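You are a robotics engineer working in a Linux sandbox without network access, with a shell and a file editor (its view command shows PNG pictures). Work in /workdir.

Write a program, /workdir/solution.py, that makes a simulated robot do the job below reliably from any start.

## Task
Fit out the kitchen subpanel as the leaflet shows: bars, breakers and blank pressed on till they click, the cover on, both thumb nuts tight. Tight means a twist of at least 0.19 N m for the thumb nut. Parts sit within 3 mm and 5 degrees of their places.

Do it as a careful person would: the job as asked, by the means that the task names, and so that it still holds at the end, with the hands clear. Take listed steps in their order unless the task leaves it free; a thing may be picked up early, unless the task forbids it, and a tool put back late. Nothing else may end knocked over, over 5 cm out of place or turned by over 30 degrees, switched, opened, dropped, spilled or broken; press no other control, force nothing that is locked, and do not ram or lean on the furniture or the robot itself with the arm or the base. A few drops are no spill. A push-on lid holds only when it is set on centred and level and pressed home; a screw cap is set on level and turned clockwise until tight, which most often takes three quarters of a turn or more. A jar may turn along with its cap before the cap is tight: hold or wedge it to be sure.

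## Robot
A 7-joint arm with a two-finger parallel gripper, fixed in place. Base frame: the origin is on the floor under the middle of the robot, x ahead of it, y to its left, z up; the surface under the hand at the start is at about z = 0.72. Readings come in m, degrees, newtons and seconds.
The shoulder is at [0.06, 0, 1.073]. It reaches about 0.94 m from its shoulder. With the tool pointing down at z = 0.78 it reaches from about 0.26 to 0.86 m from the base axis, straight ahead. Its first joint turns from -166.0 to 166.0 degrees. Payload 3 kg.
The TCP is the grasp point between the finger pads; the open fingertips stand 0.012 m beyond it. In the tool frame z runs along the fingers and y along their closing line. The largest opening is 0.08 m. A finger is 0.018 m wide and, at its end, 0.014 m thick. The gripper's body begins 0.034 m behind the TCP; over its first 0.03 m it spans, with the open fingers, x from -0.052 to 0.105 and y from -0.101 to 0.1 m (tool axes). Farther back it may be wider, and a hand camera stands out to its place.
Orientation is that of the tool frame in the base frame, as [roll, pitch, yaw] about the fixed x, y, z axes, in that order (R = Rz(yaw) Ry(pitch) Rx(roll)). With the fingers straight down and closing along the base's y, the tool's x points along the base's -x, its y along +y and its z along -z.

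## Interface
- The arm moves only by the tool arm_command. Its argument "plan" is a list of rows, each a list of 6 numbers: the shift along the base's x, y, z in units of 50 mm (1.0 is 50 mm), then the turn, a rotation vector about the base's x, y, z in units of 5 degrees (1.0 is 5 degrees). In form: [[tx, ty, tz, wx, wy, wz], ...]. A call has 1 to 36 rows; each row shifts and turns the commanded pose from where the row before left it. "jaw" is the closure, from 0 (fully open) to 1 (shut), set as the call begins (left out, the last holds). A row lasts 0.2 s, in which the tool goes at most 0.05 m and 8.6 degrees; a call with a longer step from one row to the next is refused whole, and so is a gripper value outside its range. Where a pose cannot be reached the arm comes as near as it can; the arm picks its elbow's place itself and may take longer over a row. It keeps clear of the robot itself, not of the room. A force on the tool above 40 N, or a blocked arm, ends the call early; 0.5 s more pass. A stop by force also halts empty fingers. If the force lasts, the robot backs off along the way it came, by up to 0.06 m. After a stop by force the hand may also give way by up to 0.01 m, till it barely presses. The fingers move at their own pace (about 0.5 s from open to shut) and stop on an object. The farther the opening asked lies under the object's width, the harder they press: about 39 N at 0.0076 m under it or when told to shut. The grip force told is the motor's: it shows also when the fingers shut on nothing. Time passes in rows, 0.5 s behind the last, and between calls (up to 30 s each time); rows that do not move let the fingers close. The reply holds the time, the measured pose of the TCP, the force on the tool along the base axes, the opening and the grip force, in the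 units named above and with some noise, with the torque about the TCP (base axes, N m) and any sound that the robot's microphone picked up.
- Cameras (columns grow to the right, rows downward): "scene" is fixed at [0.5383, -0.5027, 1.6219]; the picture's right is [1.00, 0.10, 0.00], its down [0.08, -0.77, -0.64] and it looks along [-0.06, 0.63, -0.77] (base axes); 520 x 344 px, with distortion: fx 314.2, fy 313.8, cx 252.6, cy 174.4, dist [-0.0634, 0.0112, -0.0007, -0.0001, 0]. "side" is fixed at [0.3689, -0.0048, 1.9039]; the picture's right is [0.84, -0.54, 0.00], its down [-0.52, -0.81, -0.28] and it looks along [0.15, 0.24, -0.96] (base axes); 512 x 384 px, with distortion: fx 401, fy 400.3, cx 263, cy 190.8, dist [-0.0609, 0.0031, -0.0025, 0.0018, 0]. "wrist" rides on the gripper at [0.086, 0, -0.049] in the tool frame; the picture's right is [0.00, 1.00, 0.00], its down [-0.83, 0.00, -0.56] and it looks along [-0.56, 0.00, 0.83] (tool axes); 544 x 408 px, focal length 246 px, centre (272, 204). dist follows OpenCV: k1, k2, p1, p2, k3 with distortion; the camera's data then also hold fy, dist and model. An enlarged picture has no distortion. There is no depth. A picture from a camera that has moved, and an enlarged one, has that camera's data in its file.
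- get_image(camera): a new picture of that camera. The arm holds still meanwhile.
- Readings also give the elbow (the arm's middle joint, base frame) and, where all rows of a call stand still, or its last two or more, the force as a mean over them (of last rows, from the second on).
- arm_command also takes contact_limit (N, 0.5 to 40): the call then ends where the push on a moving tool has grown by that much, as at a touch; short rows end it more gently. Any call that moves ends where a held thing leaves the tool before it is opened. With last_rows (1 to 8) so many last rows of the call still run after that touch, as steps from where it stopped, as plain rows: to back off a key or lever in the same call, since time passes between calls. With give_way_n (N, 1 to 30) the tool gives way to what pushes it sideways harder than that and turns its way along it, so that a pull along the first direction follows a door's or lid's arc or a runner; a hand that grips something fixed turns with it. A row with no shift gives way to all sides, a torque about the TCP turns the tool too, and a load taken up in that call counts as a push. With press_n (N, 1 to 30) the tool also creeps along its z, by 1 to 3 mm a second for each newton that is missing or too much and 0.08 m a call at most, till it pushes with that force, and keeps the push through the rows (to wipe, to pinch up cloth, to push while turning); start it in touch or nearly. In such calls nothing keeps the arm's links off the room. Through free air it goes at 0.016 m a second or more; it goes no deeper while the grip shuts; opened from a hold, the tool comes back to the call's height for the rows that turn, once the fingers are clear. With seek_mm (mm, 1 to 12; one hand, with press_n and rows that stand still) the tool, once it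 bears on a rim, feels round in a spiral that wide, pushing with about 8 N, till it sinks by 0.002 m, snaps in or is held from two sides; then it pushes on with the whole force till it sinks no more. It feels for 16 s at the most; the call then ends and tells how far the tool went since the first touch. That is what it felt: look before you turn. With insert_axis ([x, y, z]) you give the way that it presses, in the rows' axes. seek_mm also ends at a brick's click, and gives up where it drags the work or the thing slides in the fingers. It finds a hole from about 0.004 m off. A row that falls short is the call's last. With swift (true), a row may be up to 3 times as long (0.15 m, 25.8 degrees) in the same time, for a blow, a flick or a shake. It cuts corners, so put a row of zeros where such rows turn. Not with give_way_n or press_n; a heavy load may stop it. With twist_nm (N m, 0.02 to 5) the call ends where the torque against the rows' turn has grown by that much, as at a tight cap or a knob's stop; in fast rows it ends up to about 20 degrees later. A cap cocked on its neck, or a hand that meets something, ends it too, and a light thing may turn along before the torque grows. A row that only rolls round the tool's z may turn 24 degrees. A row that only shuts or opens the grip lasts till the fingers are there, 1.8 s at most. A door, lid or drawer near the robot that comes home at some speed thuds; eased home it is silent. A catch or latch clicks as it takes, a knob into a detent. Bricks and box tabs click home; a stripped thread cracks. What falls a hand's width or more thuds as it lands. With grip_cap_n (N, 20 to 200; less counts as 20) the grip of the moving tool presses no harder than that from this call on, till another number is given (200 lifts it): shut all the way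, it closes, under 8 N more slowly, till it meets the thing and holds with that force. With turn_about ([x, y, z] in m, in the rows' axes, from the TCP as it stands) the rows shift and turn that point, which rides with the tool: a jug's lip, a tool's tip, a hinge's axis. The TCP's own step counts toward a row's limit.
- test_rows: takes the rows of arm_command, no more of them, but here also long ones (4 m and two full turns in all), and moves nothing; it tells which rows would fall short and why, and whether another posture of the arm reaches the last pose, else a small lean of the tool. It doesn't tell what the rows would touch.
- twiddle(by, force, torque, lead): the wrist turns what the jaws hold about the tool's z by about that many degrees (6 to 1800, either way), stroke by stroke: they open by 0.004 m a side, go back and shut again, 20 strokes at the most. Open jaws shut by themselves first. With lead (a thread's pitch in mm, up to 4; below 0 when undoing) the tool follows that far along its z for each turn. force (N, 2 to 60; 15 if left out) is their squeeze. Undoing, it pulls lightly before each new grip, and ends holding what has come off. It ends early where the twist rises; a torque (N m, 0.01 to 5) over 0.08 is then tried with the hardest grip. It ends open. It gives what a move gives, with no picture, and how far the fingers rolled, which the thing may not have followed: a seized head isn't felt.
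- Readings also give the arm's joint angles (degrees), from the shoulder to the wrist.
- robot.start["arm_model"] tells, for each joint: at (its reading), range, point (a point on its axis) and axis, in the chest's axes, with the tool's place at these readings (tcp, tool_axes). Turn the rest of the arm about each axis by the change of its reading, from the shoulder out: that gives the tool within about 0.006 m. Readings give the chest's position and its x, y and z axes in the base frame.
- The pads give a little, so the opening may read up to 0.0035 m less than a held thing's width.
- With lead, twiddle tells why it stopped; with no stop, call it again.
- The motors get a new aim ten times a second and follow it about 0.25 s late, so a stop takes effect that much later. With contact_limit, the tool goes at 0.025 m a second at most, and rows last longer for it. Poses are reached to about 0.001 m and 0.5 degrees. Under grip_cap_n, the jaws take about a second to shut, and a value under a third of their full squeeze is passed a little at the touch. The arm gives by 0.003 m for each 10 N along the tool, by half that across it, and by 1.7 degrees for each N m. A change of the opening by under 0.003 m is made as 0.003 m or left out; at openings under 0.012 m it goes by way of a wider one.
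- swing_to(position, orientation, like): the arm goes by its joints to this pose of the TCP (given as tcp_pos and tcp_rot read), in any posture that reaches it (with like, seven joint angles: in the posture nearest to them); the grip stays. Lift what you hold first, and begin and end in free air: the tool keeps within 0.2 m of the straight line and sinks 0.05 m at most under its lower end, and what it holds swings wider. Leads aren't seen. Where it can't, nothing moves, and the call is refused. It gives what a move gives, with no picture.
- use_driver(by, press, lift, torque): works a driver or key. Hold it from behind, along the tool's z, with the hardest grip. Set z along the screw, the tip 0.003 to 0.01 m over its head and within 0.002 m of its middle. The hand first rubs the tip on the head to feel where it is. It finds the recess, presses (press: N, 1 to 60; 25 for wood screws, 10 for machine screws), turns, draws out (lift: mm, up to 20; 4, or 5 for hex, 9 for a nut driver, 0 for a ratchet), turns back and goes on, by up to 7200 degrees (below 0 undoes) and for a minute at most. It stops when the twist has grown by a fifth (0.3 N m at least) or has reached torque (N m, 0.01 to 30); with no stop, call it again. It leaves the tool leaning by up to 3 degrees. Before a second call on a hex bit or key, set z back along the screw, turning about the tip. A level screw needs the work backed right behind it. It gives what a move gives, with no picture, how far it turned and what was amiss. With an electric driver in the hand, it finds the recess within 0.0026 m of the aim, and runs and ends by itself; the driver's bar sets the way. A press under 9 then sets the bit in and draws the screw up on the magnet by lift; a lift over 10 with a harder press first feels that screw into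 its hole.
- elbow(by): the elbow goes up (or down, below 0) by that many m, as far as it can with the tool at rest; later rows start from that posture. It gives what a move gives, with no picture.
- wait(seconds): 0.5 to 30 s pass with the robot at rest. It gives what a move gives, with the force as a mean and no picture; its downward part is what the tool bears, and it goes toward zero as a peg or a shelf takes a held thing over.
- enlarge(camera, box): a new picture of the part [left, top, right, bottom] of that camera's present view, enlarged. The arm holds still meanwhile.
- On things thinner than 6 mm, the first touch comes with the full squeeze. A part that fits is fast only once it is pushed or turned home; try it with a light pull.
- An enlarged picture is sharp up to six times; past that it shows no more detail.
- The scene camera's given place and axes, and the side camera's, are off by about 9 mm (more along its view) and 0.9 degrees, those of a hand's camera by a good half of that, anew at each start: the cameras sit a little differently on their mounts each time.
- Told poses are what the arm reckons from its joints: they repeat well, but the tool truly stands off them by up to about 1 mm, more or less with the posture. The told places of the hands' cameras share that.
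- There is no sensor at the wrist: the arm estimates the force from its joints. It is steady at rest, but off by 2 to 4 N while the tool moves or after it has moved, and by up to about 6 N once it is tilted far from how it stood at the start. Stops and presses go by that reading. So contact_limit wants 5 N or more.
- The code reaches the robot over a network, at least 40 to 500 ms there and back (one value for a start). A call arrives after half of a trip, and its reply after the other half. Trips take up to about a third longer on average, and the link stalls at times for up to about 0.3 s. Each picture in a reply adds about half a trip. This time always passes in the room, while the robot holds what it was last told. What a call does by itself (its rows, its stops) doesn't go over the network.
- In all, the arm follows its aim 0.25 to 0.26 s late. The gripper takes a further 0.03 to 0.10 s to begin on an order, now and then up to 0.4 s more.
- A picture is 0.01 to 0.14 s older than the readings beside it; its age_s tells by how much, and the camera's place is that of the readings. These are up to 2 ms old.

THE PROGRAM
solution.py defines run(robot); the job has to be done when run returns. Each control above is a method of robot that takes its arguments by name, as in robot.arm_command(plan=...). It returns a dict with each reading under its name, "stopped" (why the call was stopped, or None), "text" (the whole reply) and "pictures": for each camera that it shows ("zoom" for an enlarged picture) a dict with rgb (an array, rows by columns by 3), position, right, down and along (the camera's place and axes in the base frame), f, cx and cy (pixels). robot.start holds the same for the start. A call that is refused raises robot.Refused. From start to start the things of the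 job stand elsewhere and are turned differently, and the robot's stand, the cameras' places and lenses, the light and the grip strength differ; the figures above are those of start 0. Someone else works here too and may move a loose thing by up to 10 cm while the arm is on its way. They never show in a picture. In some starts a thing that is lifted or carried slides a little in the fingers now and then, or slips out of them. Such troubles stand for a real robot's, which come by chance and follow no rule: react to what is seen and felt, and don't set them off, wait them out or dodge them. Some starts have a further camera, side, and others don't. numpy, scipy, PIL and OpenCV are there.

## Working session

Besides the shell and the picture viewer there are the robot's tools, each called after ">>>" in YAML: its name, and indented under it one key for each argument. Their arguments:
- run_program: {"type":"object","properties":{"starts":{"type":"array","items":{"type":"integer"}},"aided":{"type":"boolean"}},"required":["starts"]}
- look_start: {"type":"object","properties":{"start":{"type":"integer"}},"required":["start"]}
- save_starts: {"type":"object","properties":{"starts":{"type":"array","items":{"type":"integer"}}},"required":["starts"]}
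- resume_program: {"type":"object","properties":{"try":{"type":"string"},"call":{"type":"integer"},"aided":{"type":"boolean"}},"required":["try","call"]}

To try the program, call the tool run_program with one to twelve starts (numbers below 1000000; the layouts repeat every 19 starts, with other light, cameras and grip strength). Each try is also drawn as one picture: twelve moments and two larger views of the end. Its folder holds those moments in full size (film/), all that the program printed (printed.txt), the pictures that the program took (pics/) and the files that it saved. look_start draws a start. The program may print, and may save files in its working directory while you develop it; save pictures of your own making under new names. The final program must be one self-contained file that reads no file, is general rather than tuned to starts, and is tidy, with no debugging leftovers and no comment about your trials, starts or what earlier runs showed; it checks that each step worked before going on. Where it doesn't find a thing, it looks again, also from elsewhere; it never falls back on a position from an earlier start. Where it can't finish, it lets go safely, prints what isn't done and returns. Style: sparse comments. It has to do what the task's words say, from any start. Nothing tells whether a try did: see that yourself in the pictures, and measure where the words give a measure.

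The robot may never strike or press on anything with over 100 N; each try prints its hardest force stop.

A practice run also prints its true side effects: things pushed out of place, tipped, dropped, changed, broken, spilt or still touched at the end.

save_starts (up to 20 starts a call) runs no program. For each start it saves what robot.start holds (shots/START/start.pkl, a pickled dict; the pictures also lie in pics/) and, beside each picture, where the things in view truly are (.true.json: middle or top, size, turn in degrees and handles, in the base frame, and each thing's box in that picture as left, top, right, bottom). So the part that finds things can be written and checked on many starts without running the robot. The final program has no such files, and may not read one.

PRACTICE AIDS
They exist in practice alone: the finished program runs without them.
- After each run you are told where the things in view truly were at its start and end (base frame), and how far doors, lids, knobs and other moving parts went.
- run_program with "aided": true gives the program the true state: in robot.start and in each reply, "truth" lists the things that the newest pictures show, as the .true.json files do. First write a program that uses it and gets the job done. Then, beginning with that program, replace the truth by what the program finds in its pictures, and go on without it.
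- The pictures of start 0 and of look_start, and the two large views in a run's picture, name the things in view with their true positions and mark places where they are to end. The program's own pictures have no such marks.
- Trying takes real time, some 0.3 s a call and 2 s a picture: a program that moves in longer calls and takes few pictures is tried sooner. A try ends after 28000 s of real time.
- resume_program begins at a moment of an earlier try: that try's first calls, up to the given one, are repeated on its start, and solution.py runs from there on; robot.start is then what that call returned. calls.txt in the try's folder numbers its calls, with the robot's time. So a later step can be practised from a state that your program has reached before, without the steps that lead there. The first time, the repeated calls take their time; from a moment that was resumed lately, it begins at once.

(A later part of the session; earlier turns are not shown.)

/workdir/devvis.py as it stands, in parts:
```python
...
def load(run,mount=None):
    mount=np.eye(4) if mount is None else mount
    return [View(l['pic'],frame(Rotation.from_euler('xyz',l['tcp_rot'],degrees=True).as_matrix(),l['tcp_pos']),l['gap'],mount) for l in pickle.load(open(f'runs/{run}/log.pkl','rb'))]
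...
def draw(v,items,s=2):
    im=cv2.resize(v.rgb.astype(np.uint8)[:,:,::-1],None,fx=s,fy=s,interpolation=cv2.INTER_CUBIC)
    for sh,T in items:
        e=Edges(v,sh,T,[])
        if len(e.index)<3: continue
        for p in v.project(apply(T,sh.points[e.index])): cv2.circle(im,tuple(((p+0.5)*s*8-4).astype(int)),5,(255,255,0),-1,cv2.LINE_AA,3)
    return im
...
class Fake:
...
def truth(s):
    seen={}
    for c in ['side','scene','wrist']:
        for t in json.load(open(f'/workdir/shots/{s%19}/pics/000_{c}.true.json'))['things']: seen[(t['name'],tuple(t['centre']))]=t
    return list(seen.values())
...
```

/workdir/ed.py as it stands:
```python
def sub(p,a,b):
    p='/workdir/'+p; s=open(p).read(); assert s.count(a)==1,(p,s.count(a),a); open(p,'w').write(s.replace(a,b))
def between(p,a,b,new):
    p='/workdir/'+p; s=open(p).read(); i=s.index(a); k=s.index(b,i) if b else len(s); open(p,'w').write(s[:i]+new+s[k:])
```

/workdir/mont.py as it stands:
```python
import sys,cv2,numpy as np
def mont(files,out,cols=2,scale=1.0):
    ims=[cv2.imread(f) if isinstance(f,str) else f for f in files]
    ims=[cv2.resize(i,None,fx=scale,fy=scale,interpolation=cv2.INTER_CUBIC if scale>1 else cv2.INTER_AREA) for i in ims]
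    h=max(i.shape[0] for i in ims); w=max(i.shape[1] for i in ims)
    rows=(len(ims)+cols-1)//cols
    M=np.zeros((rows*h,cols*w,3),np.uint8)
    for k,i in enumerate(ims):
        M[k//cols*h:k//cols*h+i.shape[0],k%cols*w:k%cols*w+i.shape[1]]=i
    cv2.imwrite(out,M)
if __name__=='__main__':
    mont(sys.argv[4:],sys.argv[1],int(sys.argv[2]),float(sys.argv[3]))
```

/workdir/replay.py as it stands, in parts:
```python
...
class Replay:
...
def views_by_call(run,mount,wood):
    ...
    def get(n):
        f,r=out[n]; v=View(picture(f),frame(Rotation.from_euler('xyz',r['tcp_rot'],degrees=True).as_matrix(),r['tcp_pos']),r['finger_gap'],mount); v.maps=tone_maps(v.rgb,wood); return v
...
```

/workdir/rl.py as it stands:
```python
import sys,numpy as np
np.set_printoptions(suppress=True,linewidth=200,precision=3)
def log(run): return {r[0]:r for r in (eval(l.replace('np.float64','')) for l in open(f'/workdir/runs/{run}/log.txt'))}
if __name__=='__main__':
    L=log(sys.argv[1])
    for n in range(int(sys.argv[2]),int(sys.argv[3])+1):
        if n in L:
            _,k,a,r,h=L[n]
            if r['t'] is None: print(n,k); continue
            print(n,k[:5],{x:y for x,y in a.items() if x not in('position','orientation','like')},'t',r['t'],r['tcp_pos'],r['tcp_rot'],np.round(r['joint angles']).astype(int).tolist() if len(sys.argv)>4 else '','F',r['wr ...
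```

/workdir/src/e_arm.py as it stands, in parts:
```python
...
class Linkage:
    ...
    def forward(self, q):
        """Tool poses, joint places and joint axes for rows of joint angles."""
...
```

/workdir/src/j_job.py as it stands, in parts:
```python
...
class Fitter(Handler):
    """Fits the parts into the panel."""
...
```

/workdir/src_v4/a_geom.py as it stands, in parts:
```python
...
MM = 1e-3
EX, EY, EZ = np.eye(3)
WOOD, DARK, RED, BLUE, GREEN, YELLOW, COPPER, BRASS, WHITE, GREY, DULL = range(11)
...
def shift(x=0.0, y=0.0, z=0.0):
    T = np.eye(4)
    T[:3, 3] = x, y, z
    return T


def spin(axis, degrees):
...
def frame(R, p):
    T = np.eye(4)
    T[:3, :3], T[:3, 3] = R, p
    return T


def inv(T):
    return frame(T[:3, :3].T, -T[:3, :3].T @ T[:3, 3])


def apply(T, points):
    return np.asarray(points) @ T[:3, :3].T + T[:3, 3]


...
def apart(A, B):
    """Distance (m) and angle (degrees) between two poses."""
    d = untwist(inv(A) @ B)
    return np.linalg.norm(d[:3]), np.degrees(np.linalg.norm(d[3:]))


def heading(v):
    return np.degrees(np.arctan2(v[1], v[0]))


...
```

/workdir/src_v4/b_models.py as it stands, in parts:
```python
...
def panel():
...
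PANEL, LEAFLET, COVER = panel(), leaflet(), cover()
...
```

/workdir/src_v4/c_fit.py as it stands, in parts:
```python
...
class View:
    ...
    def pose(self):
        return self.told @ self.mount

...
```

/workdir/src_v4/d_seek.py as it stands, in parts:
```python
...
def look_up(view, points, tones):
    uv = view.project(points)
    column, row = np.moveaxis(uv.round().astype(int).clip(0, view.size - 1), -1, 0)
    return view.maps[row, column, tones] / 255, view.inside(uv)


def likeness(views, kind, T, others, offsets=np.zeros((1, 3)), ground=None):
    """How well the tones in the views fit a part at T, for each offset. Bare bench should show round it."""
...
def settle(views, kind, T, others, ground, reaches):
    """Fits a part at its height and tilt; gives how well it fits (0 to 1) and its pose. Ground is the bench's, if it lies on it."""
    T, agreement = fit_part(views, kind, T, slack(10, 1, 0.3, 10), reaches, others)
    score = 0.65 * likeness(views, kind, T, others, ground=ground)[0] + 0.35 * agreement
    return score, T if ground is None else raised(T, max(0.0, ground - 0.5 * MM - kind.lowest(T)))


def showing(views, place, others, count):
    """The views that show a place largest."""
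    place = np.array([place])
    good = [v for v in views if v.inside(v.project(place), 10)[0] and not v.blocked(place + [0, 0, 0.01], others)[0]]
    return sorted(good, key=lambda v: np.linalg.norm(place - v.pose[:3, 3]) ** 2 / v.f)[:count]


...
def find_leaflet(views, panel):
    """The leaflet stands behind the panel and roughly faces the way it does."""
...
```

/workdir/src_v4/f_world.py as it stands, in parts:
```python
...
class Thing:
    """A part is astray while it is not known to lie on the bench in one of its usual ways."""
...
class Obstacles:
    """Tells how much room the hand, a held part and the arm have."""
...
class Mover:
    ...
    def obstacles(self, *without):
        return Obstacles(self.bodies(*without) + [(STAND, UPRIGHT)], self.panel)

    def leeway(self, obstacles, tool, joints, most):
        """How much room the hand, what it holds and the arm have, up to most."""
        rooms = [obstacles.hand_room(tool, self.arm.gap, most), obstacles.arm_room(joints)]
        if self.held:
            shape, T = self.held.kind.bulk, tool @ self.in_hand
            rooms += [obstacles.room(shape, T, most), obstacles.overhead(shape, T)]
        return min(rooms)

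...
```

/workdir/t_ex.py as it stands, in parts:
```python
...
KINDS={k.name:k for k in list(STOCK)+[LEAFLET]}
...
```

```bash
cd /workdir && for s in 15 17 18; do echo "=== $s"; cut -c1-125 runs/031_start$s/trace.txt | grep -v "inspect True\|checkpoint\|forget\|route via" | sed -n 3,200p | grep "DROP\|examine\|way_back\|!!\|FAILED\|EXC\|slip" | sed 's/astray//; s/rest0//; s/cpu [0-9]*//' | cut -c1-85; done
```

```text
=== 15
DROP blank bench 0.08 86.94162048342582 11.358859829875854 n64
  examine True bla [485. -17.]  z 9 up [-0.93 -0.   -0.36]  True  n80
  way_back rank 1 cost 89 w 6 n80
  examine True bla [531.  93.]  z 10 up [-0.93 -0.01 -0.36]  True  n100
  way_back rank 0 cost 54 w 55 n100
  examine True bla [533. 127.]  z 11 up [0. 0. 1.]  False  n121
DROP blank bench 0.08 81.43662206278798 12.056275606947661 n131
  examine True bla [491. -18.]  z 9 up [-0.93 -0.   -0.37]  True  n146
  way_back rank 1 cost 89 w 6 n146
  examine True bla [521.  92.]  z 9 up [-0.93  0.01 -0.37]  True  n167
  way_back rank 0 cost 64 w 55 n167
  examine True bla [547.  25.]  z 11 up [0. 0. 1.]  False  n189
DROP blank bench 0.08 82.01551907542758 9.741319951867975 n199
  examine True bla [547.  26.]  z 11 up [0. 0. 1.]  False  n211
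DROP ground bar bench 0.09 84.75864422420008 -13.04881141599454 n257
  examine True gro [-279.   -7.] rest1 z 7 up [ 0.    0.99 -0.17]  False  n273
DROP ground bar bench 0.09 78.90236952414733 11.401383358319023 n317
  examine True gro [-207. -126.] rest1 z 7 up [ 0.    0.99 -0.17]  False  n332
  !! the ground bar cannot be got at n332
  !! the ground bar cannot be got at n336
  !! the ground bar cannot be got at n340
  !! the ground bar cannot be got at n344
FAILED the ground bar cannot be got at
DROP red breaker bench 0.13 72.78194411458948 13.734703122157796 n395
  examine True red [-261.  141.] rest1 z 12 up [-1.  0.  0.]  False  n409
DROP red breaker bench 0.13 66.77419848585305 2.338334592886202 n440
  examine True red [-154.  167.] rest1 z 12 up [-1.  0.  0.]  False  n453
  !! the arm did not arrive (stopped in row 3: the held thing left the tool; the comm
  examine True red [-314.   41.] rest1 z 12 up [-1.  0.  0.]  False  n509
DROP cover bench 0.07 12 8 n575
  examine True cov [339. -12.]  z 17 up [0. 0. 1.]  False  n587
DROP cover panel 0.16 8 5 n596
  examine True cov [40. 70.]  z 86 up [-0.01  0.    1.  ]  True  n611
  way_back rank 0 cost 0 w 10 n611
  examine True cov [374. -56.]  z 17 up [0. 0. 1.]  False  n632
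=== 17
DROP blank bench 0.08 61.59773867898591 -1.2092884661909178 n87
  examine False bla [-207. -243.]  z 11 up [-0.  0.  1.]  True  n106
  examine False bla [-264. -149.]  z 100 up [0. 0. 1.]  True  n118
  examine True bla [-298.   51.]  z 9 up [-0.93 -0.   -0.36]  True  n146
  way_back rank 0 cost 64 w 55 n146
  examine True bla [-261.    4.]  z 11 up [0. 0. 1.]  False  n169
DROP blank bench 0.08 73.21997004423383 -4.893120244653792 n179
  examine True bla [-307.  -54.]  z 11 up [0. 0. 1.]  False  n196
DROP blank bench 0.08 83.56666680334439 5.717560283025833 n206
  examine True bla [-329.    3.]  z 10 up [-0.94 -0.01 -0.35]  True  n222
  way_back rank 0 cost 64 w 55 n222
  examine True bla [-260.   -1.]  z 11 up [0. 0. 1.]  False  n244
  take: TROUBLE the ground bar slipped out n288
  !! the ground bar slipped out n288
  examine True gro [-498.   48.] rest1 z 7 up [ 0.    0.99 -0.17]  False  n297
DROP ground bar bench 0.09 71.05236417150275 -3.100450958123698 n323
  examine True gro [-239.   35.]  z 10 up [0. 0. 1.]  False  n339
DROP ground bar bench 0.09 87.98447741028698 0.9884275899257453 n369
  examine True gro [-348.   39.] rest1 z 10 up [ 0.  0. -1.]  True  n386
  way_back NONE n386
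  !! the ground bar cannot be got at n386
  examine True gro [-348.   39.] rest1 z 11 up [ 0.   -0.03 -1.  ]  True  n392
  way_back NONE n392
  !! the ground bar cannot be got at n392
  examine True gro [-348.   39.] rest1 z 11 up [-0.    0.03 -1.  ]  True  n398
  way_back NONE n398
  !! the ground bar cannot be got at n398
  examine True gro [-348.   39.] rest1 z 11 up [ 0.   -0.03 -1.  ]  True  n404
  way_back NONE n404
  !! the ground bar cannot be got at n404
FAILED the ground bar cannot be got at
  !! the hand met something n416
DROP red breaker bench 0.13 73.58376698142345 -6.321222633632779 n446
  examine True gro [-349.   37.] rest1 z 11 up [-0.01  0.   -1.  ]  True  n464
  examine True red [-477.  281.] rest1 z 12 up [-1.  0.  0.]  False  n470
  way_back NONE n470
  way_back NONE n473
  way_back NONE n488
  way_back NONE n491
  way_back NONE n507
  way_back NONE n510
DROP red breaker bench 0.13 86.46217081343022 4.2429457671101325 n517
  examine True red [-502.  280.] rest1 z 12 up [-1.  0.  0.]  False  n532
  way_back NONE n532
  way_back NONE n535
  way_back NONE n553
  way_back NONE n558
  way_back NONE n573
  way_back NONE n577
DROP cover bench 0.07 12 8 n584
  examine True cov [378. -26.]  z 17 up [0. 0. 1.]  False  n596
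  way_back NONE n596
  way_back NONE n598
DROP cover panel 0.16 8 5 n605
  examine True cov [116.   7.]  z 86 up [0. 0. 1.]  True  n621
  way_back rank 0 cost 0 w 10 n621
  examine True cov [450.  19.]  z 17 up [0. 0. 1.]  False  n642
  way_back NONE n642
  way_back NONE n644
=== 18
DROP blank bench 0.08 82.54317633157663 9.37033680461186 n69
  examine True bla [408. -14.]  z 11 up [0. 0. 1.]  False  n85
DROP blank bench 0.08 74.44028097823808 -5.466941568475924 n95
  examine True bla [408. -48.]  z 12 up [ 0.05 -0.   -1.  ]  True  n111
  way_back rank 1 cost 90 w 55 n111
  examine True bla [300. -81.]  z 10 up [-0.93 -0.02 -0.38]  True  n133
  way_back rank 0 cost 64 w 55 n133
  examine True bla [301. -68.]  z 11 up [0. 0. 1.]  False  n155
DROP blank bench 0.08 80.21098715655148 -11.965043652312959 n165
  examine False bla [ 318. -229.]  z 11 up [-0.  0.  1.]  True  n182
  examine True bla [ 412. -107.]  z 9 up [-0.94  0.   -0.35]  True  n190
  way_back rank 0 cost 54 w 55 n190
  examine True bla [ 508. -126.]  z 11 up [0. 0. 1.]  False  n213
DROP ground bar bench 0.09 70.30883777019288 5.192792696368873 n260
  examine True gro [385. -11.]  z 10 up [0. 0. 1.]  False  n279
DROP ground bar bench 0.09 80.91297102154522 -12.456215811404693 n292
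  examine True gro [387. -11.]  z 10 up [0. 0. 1.]  False  n308
DROP red breaker bench 0.13 75.51709359352034 9.974297428835577 n361
  examine True red [-383.  -71.]  z 34 up [0. 0. 1.]  False  n374
DROP red breaker bench 0.13 73.42778234927134 13.020572205081294 n384
  examine True red [-365. -103.] rest1 z 12 up [-1.  0.  0.]  False  n399
DROP cover bench 0.07 12 8 n447
  examine True cov [371. 118.]  z 17 up [0. 0. 1.]  False  n459
DROP cover panel 0.16 8 5 n468
  examine True cov [ 56. -76.]  z 89 up [-0.1   0.08  0.99]  True  n484
  examine True thu [118. -10.]  z 72 up [ 0.65 -0.    0.76]  True  n491
  way_back rank 0 cost 0 w 10 n491
  examine True cov [400. 145.]  z 17 up [0. 0. 1.]  False  n513
  way_back rank 0 cost 13 w 26 n513
  !! the thumb nut is not where it was n516
  examine False thu [118. -10.]  z 72 up [ 0.65 -0.    0.76]  True  n522
```

```bash
cd /workdir && python3 rl.py 031_start13 187 200 q | cut -c1-250; cat t_in.py | head -30; cat devvis.py | head -30; ls runs/031_start13 | head -40
```

```text
187 swing {} t 351.9 [0.4197, 0.604, 0.8347] [179.7, 2.1, -120.1] [58, 43, 2, 92, -1, 44, 0] F [-0.7, 0.1, 1.1] Mz 0.08 gap 0.0  
188 enlarge
189 arm_c {'plan': 3, 'jaw': 0.18499999999999994} t 363.2 [0.4196, 0.6042, 0.8349] [179.7, 2.1, -120.2] [58, 43, 2, 92, -1, 44, 0] F [0.4, 0.9, -0.4] Mz 0.0 gap 0.0649  
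190 swing {} t 365.7 [0.4265, 0.6141, 0.8194] [173.9, 1.5, -64.0] [56, 50, 3, 80, 3, 55, -60] F [-0.8, -0.6, -0.4] Mz -0.07 gap 0.0649 the force on the tool passed its limit at 40 N (the readings are from  
191 arm_c {'plan': 2} t 366.7 [0.4267, 0.6149, 0.8399] [173.9, 1.5, -64.1] [56, 48, 3, 80, 3, 57, -60] F [-0.1, 0.6, 0.8] Mz -0.06 gap 0.0649  
192 swing {} t 368.4 [0.3908, 0.6392, 0.8335] [179.9, -33.9, -29.8] [76, 52, -9, 77, -30, 62, -63] F [-1.8, 1.7, 0.8] Mz 0.0 gap 0.0649  
193 enlarge
194 swing {} t 370.3 [0.441, 0.5957, 0.8403] [-180.0, 2.0, -60.1] [55, 44, 2, 89, 0, 46, -63] F [-0.2, -0.4, 0.9] Mz -0.04 gap 0.0649  
195 enlarge
196 swing {} t 372.8 [0.4162, 0.5965, 0.8401] [180.0, 2.0, -120.2] [59, 41, 1, 94, -1, 43, 0] F [-1.8, -0.1, 1.5] Mz 0.0 gap 0.0649  
197 enlarge
198 arm_c {'plan': 3, 'jaw': 0.18499999999999994} t 382.0 [0.4161, 0.5965, 0.84] [180.0, 2.0, -120.1] [59, 41, 1, 94, -1, 43, 0] F [-2.0, 0.1, 1.4] Mz -0.01 gap 0.0649  
199 swing {} t 384.7 [0.4273, 0.6123, 0.8126] [171.1, 3.8, -49.5] [56, 52, 3, 76, 4, 59, -76] F [-1.0, 1.0, 1.0] Mz -0.02 gap 0.0649 the force on the tool passed its limit at 40 N (the readings are from  
200 arm_c {'plan': 2} t 385.7 [0.4274, 0.6124, 0.8405] [171.0, 3.7, -49.6] [55, 50, 3, 76, 4, 62, -75] F [-0.1, 1.4, 0.4] Mz -0.01 gap 0.0649  
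exec(open('/workdir/t_ex.py').read().split("if __name__")[0])
rng=np.random.default_rng(0)
def world(s,nfit):
    L=pickle.load(open(f'runs/028_start{s}/ck_{nfit}.pkl','rb')); j=Fitter(Fake(s)); j.panel=L['panel']; j.things=[]
    for n,T,f in L['things']: j.things.append(Thing(KINDS[n],T)); j.things[-1].fitted=f
    return j
for kind,nfit,rests in ((NUT,9,[0,1,2]),(NUT,10,[0,1,2]),(BLANK,10,[0,1]),(BLUE_BREAKER,4,[0,1,3]),(BLUE_BREAKER,8,[1,2]),(GROUND_BAR,0,[0,1]),(DOUBLE,2,[0,1])):
    res=[]; t0=time.time()
    for i in range(12):
        j=world([2,4,5,6][i%4],nfit); t=j.loose(kind)[0]; t.astray=True; ob=j.obstacles(t); R=(kind.rests+kind.odd_rests)[rests[i%len(rests)]]
        for _ in range(200):
            xy=rng.uniform(-1,1,2)*[.14,.095]; T=j.panel@shift(*xy,.14)@spin(EZ,rng.uniform(0,360))@centred(kind,R)
            def free(T): return ob.room(kind.bulk,T,.002)>0 and all(sh.distance(apply(inv(U)@T,kind.shape.cloud),.002)>0 for sh,U in j.bodies(t))
            while free(raised(T,-.001)): T=raised(T,-.001)
            low=kind.lowest(T)-j.ground
            if low<(.072 if nfit==10 else .024): break
        t.pose=T; G=j.grips_on(t)
        u=j.usable(T,G,ob,1,1.5*MM); res.append(f"{(xy*1e3).round().astype(int)}{'Y' if u else '-'}")
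    print(kind.name,nfit,sum(r[-1]=='Y' for r in res),' '.join(res),round(time.time()-t0))
for f in sorted(__import__('glob').glob('/workdir/src/[a-y]_*.py')): exec(compile(open(f).read(),f,'exec'))
import pickle,glob,json,time
from mont import mont
def load(run,mount=None):
    mount=np.eye(4) if mount is None else mount
    return [View(l['pic'],frame(Rotation.from_euler('xyz',l['tcp_rot'],degrees=True).as_matrix(),l['tcp_pos']),l['gap'],mount) for l in pickle.load(open(f'runs/{run}/log.pkl','rb'))]
def startview(s):
    d=pickle.load(open(f'shots/{s}/start.pkl','rb')); return View(d['pictures']['wrist'],frame(Rotation.from_euler('xyz',d['tcp_rot'],degrees=True).as_matrix(),d['tcp_pos']),0.08,np.eye(4))
PAL=np.array([[90,70,40],[0,0,0],[255,0,0],[0,80,255],[0,220,0],[255,255,0],[255,120,0],[255,0,255],[255,255,255],[140,140,140]],np.uint8)
def tonepic(v):
    m=v.maps[...,:10]/255*[.8,1,1,1,1,1.02,1,1,1.05,.9]; o=PAL[m.argmax(2)]; o[m.max(2)<0.4]=(0,160,160); return o[:,:,::-1].copy()
def draw(v,items,s=2):
    im=cv2.resize(v.rgb.astype(np.uint8)[:,:,::-1],None,fx=s,fy=s,interpolation=cv2.INTER_CUBIC)
    for sh,T in items:
        e=Edges(v,sh,T,[])
        if len(e.index)<3: continue
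        for p in v.project(apply(T,sh.points[e.index])): cv2.circle(im,tuple(((p+0.5)*s*8-4).astype(int)),5,(255,255,0),-1,cv2.LINE_AA,3)
    return im
def tw(T): return (untwist(T)*[1e3,1e3,1e3,57.3,57.3,57.3]).round(2)
np.set_printoptions(suppress=True,linewidth=160,precision=4)
def mkview(d,mount):
    v=View.__new__(View); v.rgb=d['rgb']; v.smooth=cv2.GaussianBlur(np.sqrt(v.rgb+np.float32(8))*2048,(0,0),0.8).astype(np.uint16)
    v.f,v.middle,v.told,v.tool,v.gap=d['f'],d['middle'],d['told'],d['tool'],d['gap']; v.mount=mount; v.size=np.array(v.rgb.shape[1::-1]); v.maps=None; return v
def survey(path):
    d=pickle.load(open(path,'rb')); V=[mkview(x,d['mount']) for x in d['views']]
    for v in V: v.maps=tone_maps(v.rgb,d['wood'])
    return V,d
def bgr(v): return v.rgb.astype(np.uint8)[:,:,::-1].copy()
class Fake:
    class Refused(Exception): pass
calls.txt
ck_d239.pkl
ck_d288.pkl
ck_d91.pkl
ex_109.pkl
ex_109.png
ex_121.pkl
ex_121.png
ex_149.pkl
ex_149.png
ex_188.pkl
ex_188.png
ex_197.pkl
ex_197.png
ex_206.pkl
ex_206.png
ex_229.pkl
ex_229.png
ex_254.pkl
ex_254.png
ex_278.pkl
ex_278.png
ex_338.pkl
ex_338.png
ex_344.pkl
ex_344.png
ex_350.pkl
ex_350.png
ex_356.pkl
ex_356.png
ex_81.pkl
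ex_81.png
film
film.png
log.txt
pics
printed.txt
solution.py
trace.txt
```

```bash
cd /workdir && sed -n 30,60p devvis.py; cat t_ex.py | head -20; cat > t_col.py <<'E'
exec(open('/workdir/t_ex.py').read().split("if __name__")[0])
import rl
def world(run,n,s):
    L=pickle.load(open(f'runs/{run}/ex_{n}.pkl','rb')); j=Fitter(Fake(s)); j.panel=L['panel']; j.things=[]
    for nm,T,f in L['things']: j.things.append(Thing(KINDS[nm],T)); j.things[-1].fitted=f
    t=Thing(KINDS[L['kind']],L['pose'],True); t.confirmed=True; j.things.append(t)
    r=rl.log(run); 
    while r[n][3]['t'] is None: n-=1
    r=r[n][3]; j.arm.q=np.array(r['joint angles']); j.arm.tool=j.arm.aim=frame(Rotation.from_euler('xyz',r['tcp_rot'],degrees=True).as_matrix(),r['tcp_pos']); j.arm.gap=r['finger_gap']
    return j,t
if __name__=='__main__':
    j,t=world('031_start13',188,13); j.arm.gap=.065
    print(rl.log('031_start13')[190][2])
    for n in (189,190,199):
        r=rl.log('031_start13')[n][3]; q=np.array(r['joint angles']); T,J,_=j.linkage.forward(q); ob=j.obstacles()
        print(n,apply(inv(j.panel),T[0][:3,3]),j.leeway(ob,T[0],J[0],.05),[ (x.kind.name,round(j.leeway(Obstacles([(x.kind.bulk,x.pose)],j.panel),T[0],J[0],.05),3)) for x in j.things if np.linalg.norm(x.centre-T[0][:3,3])<.4])
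    print(apply(inv(j.panel),j.things[0].pose[:3,3]),heading((inv(j.panel)@j.things[0].pose)[:,0]))
E
python3 t_col.py; grep -n "^19[01] \|^19[01]:" runs/031_start13/calls.txt | cut -c1-300
```

```text
    class Refused(Exception): pass
    def __init__(s,n):
        s.start=pickle.load(open(f'/workdir/shots/{n%19}/start.pkl','rb')); s.L=Linkage(s.start); s.q=np.array(s.start['joint angles']); s.T=s.L.forward(s.q)[0][0]; s.gap=0.08; s.n=0
    def reply(s):
        s.n+=1
        return {'stopped':None,'text':'','t':0,'tcp_pos':s.T[:3,3].tolist(),'tcp_rot':Rotation.from_matrix(s.T[:3,:3]).as_euler('xyz',degrees=True).tolist(),'joint angles':s.q.tolist(),'finger_gap':s.gap,'wrist_force':[0,0,0],'wrist_torque':[0,0,0],'grip_force':0}
    def swing_to(s,position,orientation,like):
        s.T=frame(Rotation.from_euler('xyz',orientation,degrees=True).as_matrix(),position); s.q=np.array(like); return s.reply()
    def arm_command(s,plan,jaw=None,**k):
        for r in plan:
            r=np.array(r); s.T=frame(Rotation.from_rotvec(r[3:]*5,degrees=True).as_matrix()@s.T[:3,:3],s.T[:3,3]+r[:3]*0.05)
        s.q=s.L.solve(s.T)[0][0]
        if jaw is not None: s.gap=0.08*(1-jaw)
        return s.reply()
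def picviews(run,mount):
    V=[]
    for f in sorted(glob.glob(f'runs/{run}/pics/*.json')):
        if 'true' in f or 'scene' in f or 'side' in f or '/000_' in f: continue
        c=json.load(open(f)); c['rgb']=cv2.imread(f[:-4]+'png')[:,:,::-1]; v=View(c,np.eye(4),0.08,mount); V.append(v)
    cam=Arm(Fake(0)).camera
    for v in V: v.tool=v.told@inv(cam)
    return V
SURV={s:glob.glob(f'/workdir/runs/*_start{s}/survey.pkl') for s in range(19)}
SURV={s:sorted(f)[-1] for s,f in SURV.items() if f}
def truth(s):
    seen={}
    for c in ['side','scene','wrist']:
        for t in json.load(open(f'/workdir/shots/{s%19}/pics/000_{c}.true.json'))['things']: seen[(t['name'],tuple(t['centre']))]=t
    return list(seen.values())
def bench_wood(V,panel):
    pts=apply(panel,[(x,y,0) for x in np.arange(-.6,.6,.02) for y in np.arange(-.18,.2,.02) if abs(x)>.2]); px=[]
exec(open('/workdir/replay.py').read())
import sys
KINDS={k.name:k for k in list(STOCK)+[LEAFLET]}
def case(run,n):
    D=pickle.load(open(f'runs/{run}/ex_{n}.pkl','rb')); off=min(rl.log(run))-1
    L=rl.log(run); P=pics(run); ks=[m for m in sorted(L) if L[m][1] in('get_image','enlarge')]; P=P[len(P)-len(ks):] if len(P)>=len(ks) else P
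    V=[]
    for m in [m for m in ks if m<=n][-3:]:
        r=[L[x][3] for x in sorted(L) if x<m and L[x][3]['t'] is not None][-1]
        v=View(picture(P[ks.index(m)]),frame(Rotation.from_euler('xyz',r['tcp_rot'],degrees=True).as_matrix(),r['tcp_pos']),r['finger_gap'],D['mount']); v.maps=tone_maps(v.rgb,D['wood']); V.append(v)
    others=[(PANEL.bulk,D['panel'])]+[(KINDS[k].bulk,T) for k,T,f in D['things']]
    return V,KINDS[D['kind']],D['place'],others,D['panel']
if __name__=='__main__':
  ims=[]
  for arg in sys.argv[1:]:
    run,ns=arg.split(':')
    for n in ns.split(','):
        V,kind,place,others,P=case(run,int(n)); g=P[2,3]; t=time.time()
        places=[p for p in tone_places(V,kind,others,g) if np.linalg.norm(p-place)<kind.shape.radius+.02]; T=None
        for p in places[:1]:
{'position': [0.425, 0.617, 0.792], 'orientation': [179.874, 19.255, 13.974], 'like': [55.018, 60.961, 1.999, 62.625, 11.571, 71.327, -142.947]}
189 [-0.28   0.204  0.115] 0.05 [('leaflet', 0.05), ('red breaker', 0.05), ('red breaker', 0.05), ('blue breaker', 0.05), ('blue breaker', 0.05), ('yellow breaker', 0.05), ('ground bar', 0.05), ('thumb nut', 0.05), ('neutral bar', 0.05), ('blank', 0.05)]
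190 [-0.282  0.215  0.098] 0.05 [('leaflet', 0.05), ('red breaker', 0.05), ('red breaker', 0.05), ('blue breaker', 0.05), ('blue breaker', 0.05), ('yellow breaker', 0.05), ('ground bar', 0.05), ('thumb nut', 0.05), ('neutral bar', 0.05), ('blank', 0.05)]
199 [-0.28   0.215  0.092] 0.05 [('leaflet', 0.05), ('red breaker', 0.05), ('red breaker', 0.05), ('blue breaker', 0.05), ('blue breaker', 0.05), ('yellow breaker', 0.05), ('ground bar', 0.05), ('thumb nut', 0.05), ('neutral bar', 0.05), ('blank', 0.05)]
[-0.198  0.396 -0.   ] -43.73249114963365
190:190 365.7 s swing_to
191:191 366.7 s arm_command
```

```bash
cd /workdir && grep -n "def find_leaflet" -A32 src/d_seek.py; cat > t_lea.py <<'E'
exec(open('/workdir/devvis.py').read())
import re
for run in sorted(glob.glob('runs/028_start*')+glob.glob('runs/03[01]_start*')):
    f=glob.glob(run+'/ck_*.pkl')
    if not f: continue
    L=pickle.load(open(f[0],'rb')); s=int(run.split('start')[1]); T=[T for n,T,_ in L['things'] if n=='leaflet'][0]
    tr=[t for t in truth(s) if 'leaflet' in t['name']]
    print(run[5:],'panel',L['panel'][:2,3].round(3),round(heading(L['panel'][:,0])),'leaf',apply(T,LEAFLET.shape.centre).round(3),round(heading(T[:,0])),'| true',[(t['centre'],t.get('turn'),t.get('size')) for t in tr][:1])
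E
python3 t_lea.py; head -c 600 shots/13/pics/000_scene.true.json
```

```text
203:def find_leaflet(views, panel):
204-    """The leaflet stands behind the panel and roughly faces the way it does."""
205-    grid = np.array([(x, y, 0) for x in np.arange(-0.42, 0.43, 0.02) for y in np.arange(0.12, 0.42, 0.012)])
206-    offsets, trials = grid @ panel[:3, :3].T, []
207-    for yaw in range(-45, 46, 5):
208-        T = panel @ spin(EZ, yaw)
209-        scores = likeness(views, LEAFLET, T, (), offsets, panel[2, 3])
210-        trials.append((scores.max(), shift(*offsets[scores.argmax()]) @ T))
211-    best = max(trials, key=lambda trial: trial[0])[1]
212-    fits = [settle(views, LEAFLET, best @ shift(x=d), [(PANEL.bulk, panel)], panel[2, 3], (24, 16, 10, 6, 4, 2))
213-            for d in np.arange(-0.16, 0.17, 0.04)]
214-    return max(fits, key=lambda f: f[0])[1]
028_start0 panel [0.544 0.26 ] -45 leaf [0.822 0.509 0.852] -53 | true []
028_start10 panel [0.403 0.332] -45 leaf [0.645 0.64  0.854] -49 | true []
028_start11 panel [0.403 0.333] -45 leaf [0.578 0.626 0.853] -41 | true []
028_start12 panel [0.473 0.332] -45 leaf [0.734 0.593 0.852] -43 | true []
028_start2 panel [0.52 0.15] -90 leaf [0.837 0.207 0.853] -97 | true []
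028_start3 panel [ 0.403 -0.333] -135 leaf [ 0.717 -0.559  0.853] -125 | true []
028_start4 panel [0.619 0.1  ] -90 leaf [0.966 0.146 0.852] -85 | true []
028_start5 panel [0.403 0.332] -45 leaf [0.631 0.629 0.853] -44 | true []
028_start6 panel [0.544 0.261] -45 leaf [0.757 0.599 0.853] -43 | true []
028_start7 panel [0.545 0.191] -45 leaf [0.803 0.428 0.853] -47 | true []
028_start8 panel [0.474 0.333] -45 leaf [0.811 0.561 0.852] -45 | true []
028_start9 panel [0.615 0.261] -45 leaf [0.925 0.479 0.853] -36 | true []
030_start13 panel [0.474 0.262] -45 leaf [0.699 0.664 0.853] -84 | true []
030_start14 panel [ 0.474 -0.262] -135 leaf [ 0.815 -0.464  0.854] -137 | true []
030_start15 panel [0.519 0.099] -90 leaf [0.92  0.094 0.853] -89 | true []
030_start16 panel [0.332 0.403] -45 leaf [0.677 0.599 0.853] -51 | true []
031_start13 panel [0.474 0.262] -45 leaf [0.706 0.684 0.853] -89 | true []
031_start15 panel [0.519 0.1  ] -90 leaf [0.919 0.093 0.853] -89 | true []
031_start17 panel [ 0.52 -0.05] -90 leaf [ 0.85  -0.178  0.853] -85 | true []
031_start18 panel [ 0.521 -0.   ] -90 leaf [0.893 0.096 0.853] -87 | true []
{"time_s": 0.0, "things": [{"name": "subpanel cover", "centre": [0.773, 0.028, 0.737], "size": [0.31, 0.22, 0.035], "yaw": -155.0, "tilt": 0, "foot_top_z": [0.72, 0.755], "box": [251, 86, 337, 135]}, {"name": "neutral bar", "centre": [0.3, 0.696, 0.728], "size": [0.11, 0.016, 0.021], "yaw": 46.0, "tilt": 99, "foot_top_z": [0.718, 0.737], "box": [133, 227, 167, 248]}, {"name": "ground bar", "centre": [0.231, 0.517, 0.728], "size": [0.11, 0.016, 0.021], "yaw": 78.0, "tilt": 99, "foot_top_z": [0.718, 0.737], "box": [196, 235, 234, 246]}, {"name": "double breaker", "centre": [0.405, 0.576, 0.745],
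```

View /workdir/shots/13/pics/000_scene.png

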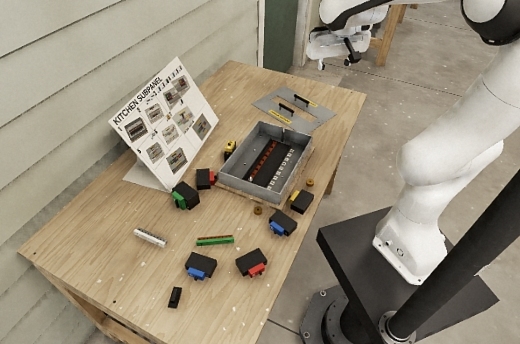

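```bash
cd /workdir && cat replay.py | head -50; sed -n 60,150p src/d_seek.py
```

```text
exec(open('/workdir/devvis.py').read())
import rl
def picture(f):
    d=json.load(open(f[:-3]+'json')); d['rgb']=cv2.imread(f)[:,:,::-1].copy(); return d
def pics(run): return sorted((f for f in glob.glob(f'/workdir/runs/{run}/pics/*.png') if 'scene' not in f and 'side' not in f and '/000_' not in f),key=lambda f:int(f.split('/')[-1].split('_')[0]))
class Replay:
    class Refused(Exception): pass
    def __init__(s,run,start):
        s.start=pickle.load(open(f'/workdir/shots/{start}/start.pkl','rb')); s.L=rl.log(run); s.P=pics(run); s.n=0; s.k=0
    def __getattr__(s,name):
        def f(**a):
            s.n+=1; _,k,_,r,h=s.L[s.n]; assert k==name,(s.n,k,name)
            if k in('get_image','enlarge'): s.k+=1; return {'pictures':{'wrist' if k=='get_image' else 'zoom':picture(s.P[s.k-1])}}
            return dict(r,text='\n'.join(h))
        return f
def views_by_call(run,mount,wood):
    L=rl.log(run); P=iter(pics(run)); out={}; last=None
    for n in sorted(L):
        _,k,_,r,h=L[n]
        if k in('get_image','enlarge'): out[n]=(next(P),last)
        else: last=r
    def get(n):
        f,r=out[n]; v=View(picture(f),frame(Rotation.from_euler('xyz',r['tcp_rot'],degrees=True).as_matrix(),r['tcp_pos']),r['finger_gap'],mount); v.maps=tone_maps(v.rgb,wood); return v
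    return get,sorted(out)
        halo[:, 2] = ground
        points, tones = np.vstack([points, apply(inv(T), halo)]), np.r_[tones, np.full(48, WOOD)]
    world = apply(T, points)
    groups, mirrors = np.unique(tones), np.zeros(len(tones), bool)
    if kind is NEUTRAL_BAR:
        mirrors[:len(shape.spots)] = (shape.tones == DULL) & (shape.normals @ T[2, :3] < 0.5)
    total, count = np.zeros((len(offsets), len(groups))), np.zeros((len(offsets), len(groups)))
    for view in views:
        eye = apply(inv(T), view.pose[:3, 3])
        facing = np.ones(len(points))
        facing[:len(shape.spots)] = (unit(eye - shape.spots) * shape.normals).sum(1)
        index = np.flatnonzero((facing > 0.15) & ~mirrors)
        index = index[~shape.hides(points[index], eye, -0.05 * MM)]
        index = index[~view.blocked(world[index], others)]
        value, inside = look_up(view, world[index] + offsets[:, None], tones[index])
        member = (tones[index, None] == groups) * facing[index, None]
        total += (value * inside) @ member
        count += inside @ member
    weight = np.where(groups == WOOD, 0.6, 1.0)
    shown = count / (count + 1.5) if kind in BARS else np.ones_like(count)
    return (total / (count + 1.5)) @ weight / ((0.3 + 0.7 * shown) @ weight)


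def anchors(view, kind, others, ground):
    """Places at which the view shows much of the kind's tone, with their strength."""
    scale = view.f / max(view.pose[2, 3] - ground, 0.05)
    sigma = kind.blur * scale
    shrink = max(1.0, sigma / 2)
    tone = cv2.resize(view.maps[..., kind.tone] / np.float32(255), None, fx=1 / shrink, fy=1 / shrink, interpolation=cv2.INTER_AREA)
    near, far = (cv2.GaussianBlur(tone, (0, 0), k * sigma / shrink, borderType=cv2.BORDER_REPLICATE) for k in (1, 4))
    tone = near - far if kind.tone in (GREY, DARK) else near
    floor = 0.03 if kind is PANEL else 0.2
    rows, columns = np.nonzero((tone >= cv2.dilate(tone, np.ones((7, 7)))) & (tone > floor))
    height = np.median(kind.shape.spots[kind.shape.tones == kind.tone, 2])
    places = view.on_plane((np.c_[columns, rows] + 0.5) * shrink - 0.5, ground + (height if len(kind.rests) == 1 else 0.02))
    free = ~view.blocked(places, others)
    return list(zip(tone[rows, columns][free], [view] * free.sum(), places[free]))


def settle(views, kind, T, others, ground, reaches):
    """Fits a part at its height and tilt; gives how well it fits (0 to 1) and its pose. Ground is the bench's, if it lies on it."""
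    T, agreement = fit_part(views, kind, T, slack(10, 1, 0.3, 10), reaches, others)
    score = 0.65 * likeness(views, kind, T, others, ground=ground)[0] + 0.35 * agreement
    return score, T if ground is None else raised(T, max(0.0, ground - 0.5 * MM - kind.lowest(T)))


def showing(views, place, others, count):
    """The views that show a place largest."""
    place = np.array([place])
    good = [v for v in views if v.inside(v.project(place), 10)[0] and not v.blocked(place + [0, 0, 0.01], others)[0]]
    return sorted(good, key=lambda v: np.linalg.norm(place - v.pose[:3, 3]) ** 2 / v.f)[:count]


def hub(kind):
    """The middle of a patch of the tone by which a kind is sought."""
    coloured = kind.shape.spots[kind.shape.tones == kind.tone]
    return (coloured[coloured[:, 1] > 0] if kind is COVER else coloured).mean(0)


def poses_near(views, kind, place, others, ground):
    """The best poses of a part whose tone shows at place."""
    shape = kind.shape
    stride = shape.radius / 14 if shape.radius > 0.1 else 4 * MM
    steps = np.arange(-4, 5) * stride
    offsets = np.array([(x, y, 0) for x in steps for y in steps])
    period = 360 if kind is COVER else kind.period
    trials = []
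    for rest, yaw in itertools.product(kind.rests, np.arange(0, period, 6 if shape.radius > 0.1 else 12)):
        T = raised(spin(EZ, yaw) @ rest, ground)
        T[:2, 3] += place[:2] - apply(T, hub(kind))[:2]
        scores = likeness(views[:2], kind, T, others, offsets, ground)
        trials.append((scores.max(), shift(*offsets[scores.argmax()]) @ T))
    trials.sort(key=lambda trial: -trial[0])
    chosen = []
    for score, T in trials:
        if score > max(0.35, trials[0][0] - 0.12) and len(chosen) < 4 and all(apart(T, U)[1] > 20 for U in chosen):
            chosen.append(T)
    reaches = (16, 10, 6, 4, 2, 1) if shape.radius > 0.1 else (5, 3, 2, 1)
    return [settle(views, kind, T, others, ground, reaches) for T in chosen]


def toggle_shows(views, kind, T):
    """How dark the views are where the toggle of a breaker at T would be."""
    toggle, values = kind.shape.solids[2], []
    spots = [(p, n) for p, n in toggle.surface(1.5 * MM) if p[2] > 0.062]
    points, normals = np.array(spots).transpose(1, 0, 2)
    for view in views:
        facing = (unit(apply(inv(T), view.pose[:3, 3]) - points) * normals).sum(1) > 0.2
        world = apply(T, points[facing])
        value, inside = look_up(view, world[~view.blocked(world, [(kind.shape, T)])], DARK)
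        values += list(value[inside])
```

```bash
cd /workdir && cat > t_lea2.py <<'E'
exec(open('/workdir/replay.py').read())
import sys
ims=[]
for run in sys.argv[1:]:
    L=pickle.load(open(sorted(glob.glob(f'runs/{run}/ck_*.pkl'))[0],'rb')); get,ks=views_by_call(run,L['mount'],L['wood'])
    V=[get(k) for k in ks[:7]]; P=L['panel']; t=time.time()
    T=find_leaflet(V,P); o=[(PANEL.bulk,P)]
    print(run,(apply(inv(P),apply(T,LEAFLET.shape.centre))[:2]*1e3).round(),round(heading((inv(P)@T)[:,0]),1),apply(T,LEAFLET.shape.centre).round(3),'score %.2f'%settle(V,LEAFLET,T,o,P[2,3],(2,))[0],'like %.2f'%likeness(V,LEAFLET,T,o,ground=P[2,3])[0],round(time.time()-t,1))
    if len(sys.argv)==2:
        ims=[draw(v,[(LEAFLET.shape,T)],1) for v in V[:6]]; cv2.imwrite('v/a.png',cv2.resize(np.vstack([np.hstack(ims[:3]),np.hstack(ims[3:])]),None,fx=.75,fy=.75,interpolation=cv2.INTER_AREA))
E
python3 t_lea2.py 031_start13
```

```text
031_start13 [-134.  463.] -43.6 [0.706 0.684 0.853] score 0.52 like 0.68 1.5
```

View /workdir/v/a.png

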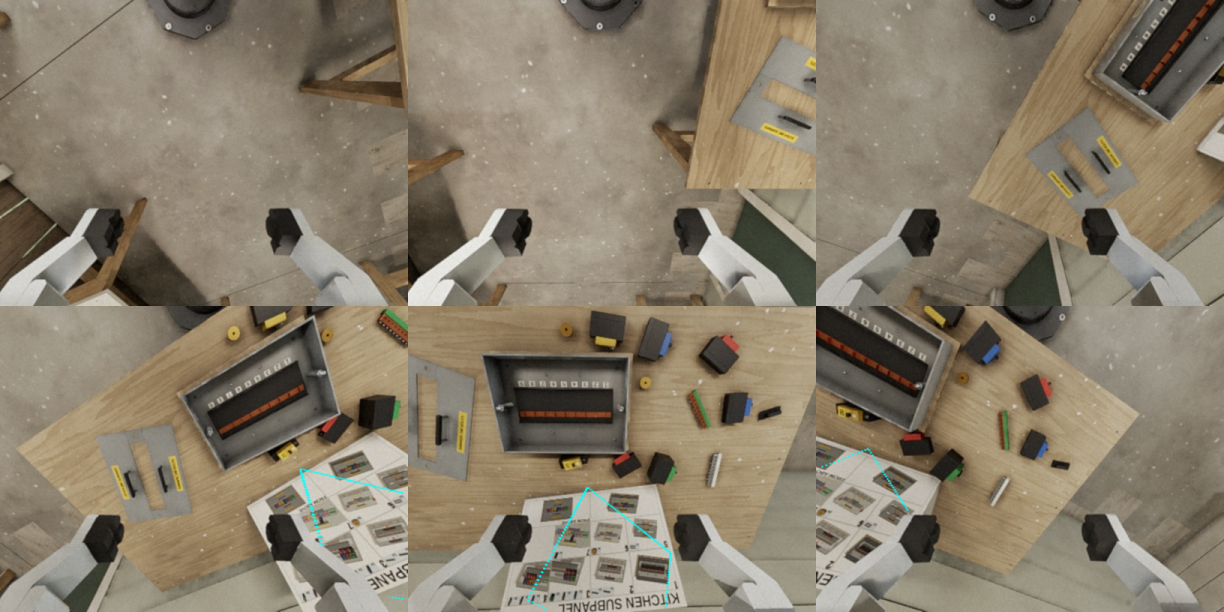

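```bash
cd /workdir && sed -n 40,58p src/d_seek.py; python3 - <<'E'
from ed import *
between('src/d_seek.py','def find_leaflet(views, panel):',None,'''def find_leaflet(views, panel):
    """The leaflet stands behind the panel and roughly faces the way it does. Its foot is told by paper meeting wood."""
    def border(out):
        foot = [(x, -out) for x in np.linspace(-200, 200, 21)]
        sides = [(x, s) for x in (-210 - out, 210 + out) for s in np.linspace(10, 100, 10)]
        return np.array([(x, s * (0.475 if s > 0 else 1), 0.88 * max(s, 0)) for x, s in foot + sides]) * MM

    points, tones = np.vstack([border(-8), border(8)]), np.repeat([WHITE, WOOD], 41)
    grid = np.array([(x, y, 0) for x in np.arange(-0.42, 0.43, 0.01) for y in np.arange(0.13, 0.42, 0.008)])
    offsets, trials = grid @ panel[:3, :3].T, []
    views = showing(views, apply(panel, [0, 0.25, 0]), [], 4) or views
    for yaw in np.arange(-25, 26, 2.5):
        T = panel @ spin(EZ, yaw)
        values, inside = np.array([look_up(view, apply(T, points) + offsets[:, None], tones) for view in views]).swapaxes(0, 1)
        means = (values * inside).sum(0) / (inside.sum(0) + 0.3)
        scores = (means[:, :41] * means[:, 41:]).mean(1)
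        trials.append((scores.max(), shift(*offsets[scores.argmax()]) @ T))
    best = max(trials, key=lambda trial: trial[0])[1]
    T = settle(views, LEAFLET, best, [(PANEL.bulk, panel)], panel[2, 3], (8, 6, 4, 2))[1]
    return T if apart(T, best)[0] < 0.02 and apart(T, best)[1] < 4 else best
''')
E
python3 t_lea2.py $(cd runs; ls -d 028_start* 030_start* 031_start*)
```

```text
    maps[DULL] = np.maximum(maps[DARK], maps[GREY])
    return np.dstack([(maps[tone] * 255).astype(np.uint8) for tone in range(len(maps))])


def look_up(view, points, tones):
    uv = view.project(points)
    column, row = np.moveaxis(uv.round().astype(int).clip(0, view.size - 1), -1, 0)
    return view.maps[row, column, tones] / 255, view.inside(uv)


def likeness(views, kind, T, others, offsets=np.zeros((1, 3)), ground=None):
    """How well the tones in the views fit a part at T, for each offset. Bare bench should show round it."""
    shape = kind.shape
    points, tones = shape.spots, shape.tones
    if ground is not None:
        corners = apply(T, shape.corners)
        ring = np.linspace(0, 2 * np.pi, 24, endpoint=False)
        out = np.c_[np.cos(ring), np.sin(ring), np.zeros(24)]
        outer = corners[(corners @ out.T).argmax(0)]
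028_start0 [ 21. 372.] -8.5 [0.822 0.509 0.852] score 0.85 like 0.78 1.2
028_start10 [-46. 389.] -4.0 [0.645 0.64  0.853] score 0.83 like 0.75 1.2
028_start11 [-83. 332.] 4.1 [0.578 0.626 0.853] score 0.79 like 0.71 1.2
028_start12 [ -2. 368.] 2.4 [0.733 0.593 0.852] score 0.77 like 0.72 1.2
028_start2 [-57. 318.] -6.7 [0.837 0.207 0.853] score 0.68 like 0.60 1.2
028_start3 [-67. 380.] 4.8 [ 0.719 -0.553  0.853] score 0.80 like 0.73 1.2
028_start4 [-47. 347.] 5.3 [0.966 0.146 0.852] score 0.75 like 0.62 1.2
028_start5 [-49. 371.] 1.4 [0.631 0.629 0.853] score 0.82 like 0.74 1.1
028_start6 [-87. 389.] 2.1 [0.757 0.599 0.853] score 0.74 like 0.62 1.1
028_start7 [ 14. 351.] -1.5 [0.803 0.428 0.853] score 0.79 like 0.73 1.6
028_start8 [ 77. 400.] 0.2 [0.811 0.561 0.852] score 0.82 like 0.75 1.2
028_start9 [ 48. 370.] 8.7 [0.911 0.489 0.853] score 0.70 like 0.57 0.4
030_start13 [-67. 358.] 7.9 [0.68  0.562 0.853] score 0.65 like 0.57 1.2
030_start14 [-99. 384.] -2.1 [ 0.815 -0.463  0.854] score 0.84 like 0.79 1.2
030_start15 [  6. 400.] 1.0 [0.92  0.094 0.853] score 0.80 like 0.70 1.2
030_start16 [105. 383.] -6.0 [0.677 0.599 0.853] score 0.74 like 0.62 1.2
031_start13 [-66. 358.] 7.9 [0.681 0.562 0.853] score 0.65 like 0.55 1.2
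031_start15 [  7. 400.] 1.1 [0.919 0.093 0.853] score 0.80 like 0.70 1.3
031_start17 [128. 330.] 4.9 [ 0.85  -0.178  0.853] score 0.82 like 0.78 1.2
031_start18 [-96. 372.] 2.7 [0.893 0.096 0.853] score 0.84 like 0.78 1.6
```

```bash
cd /workdir && cat > t_lea3.py <<'E'
exec(open('/workdir/replay.py').read())
import sys
ims=[]
for run in sys.argv[1:]:
    L=pickle.load(open(sorted(glob.glob(f'runs/{run}/ck_*.pkl'))[0],'rb')); get,ks=views_by_call(run,L['mount'],L['wood'])
    V=[get(k) for k in ks[:7]]; P=L['panel']
    T=find_leaflet(V,P); v=showing(V,T[:3,3],[],1)[0]; ims.append(draw(v,[(LEAFLET.shape,T)],1)[130:])
cv2.imwrite('v/a.png',np.vstack([np.hstack(ims[:2]),np.hstack(ims[2:4])]))
E
python3 t_lea3.py 028_start3 028_start9 031_start13 028_start2
```

```text
(no output)
```

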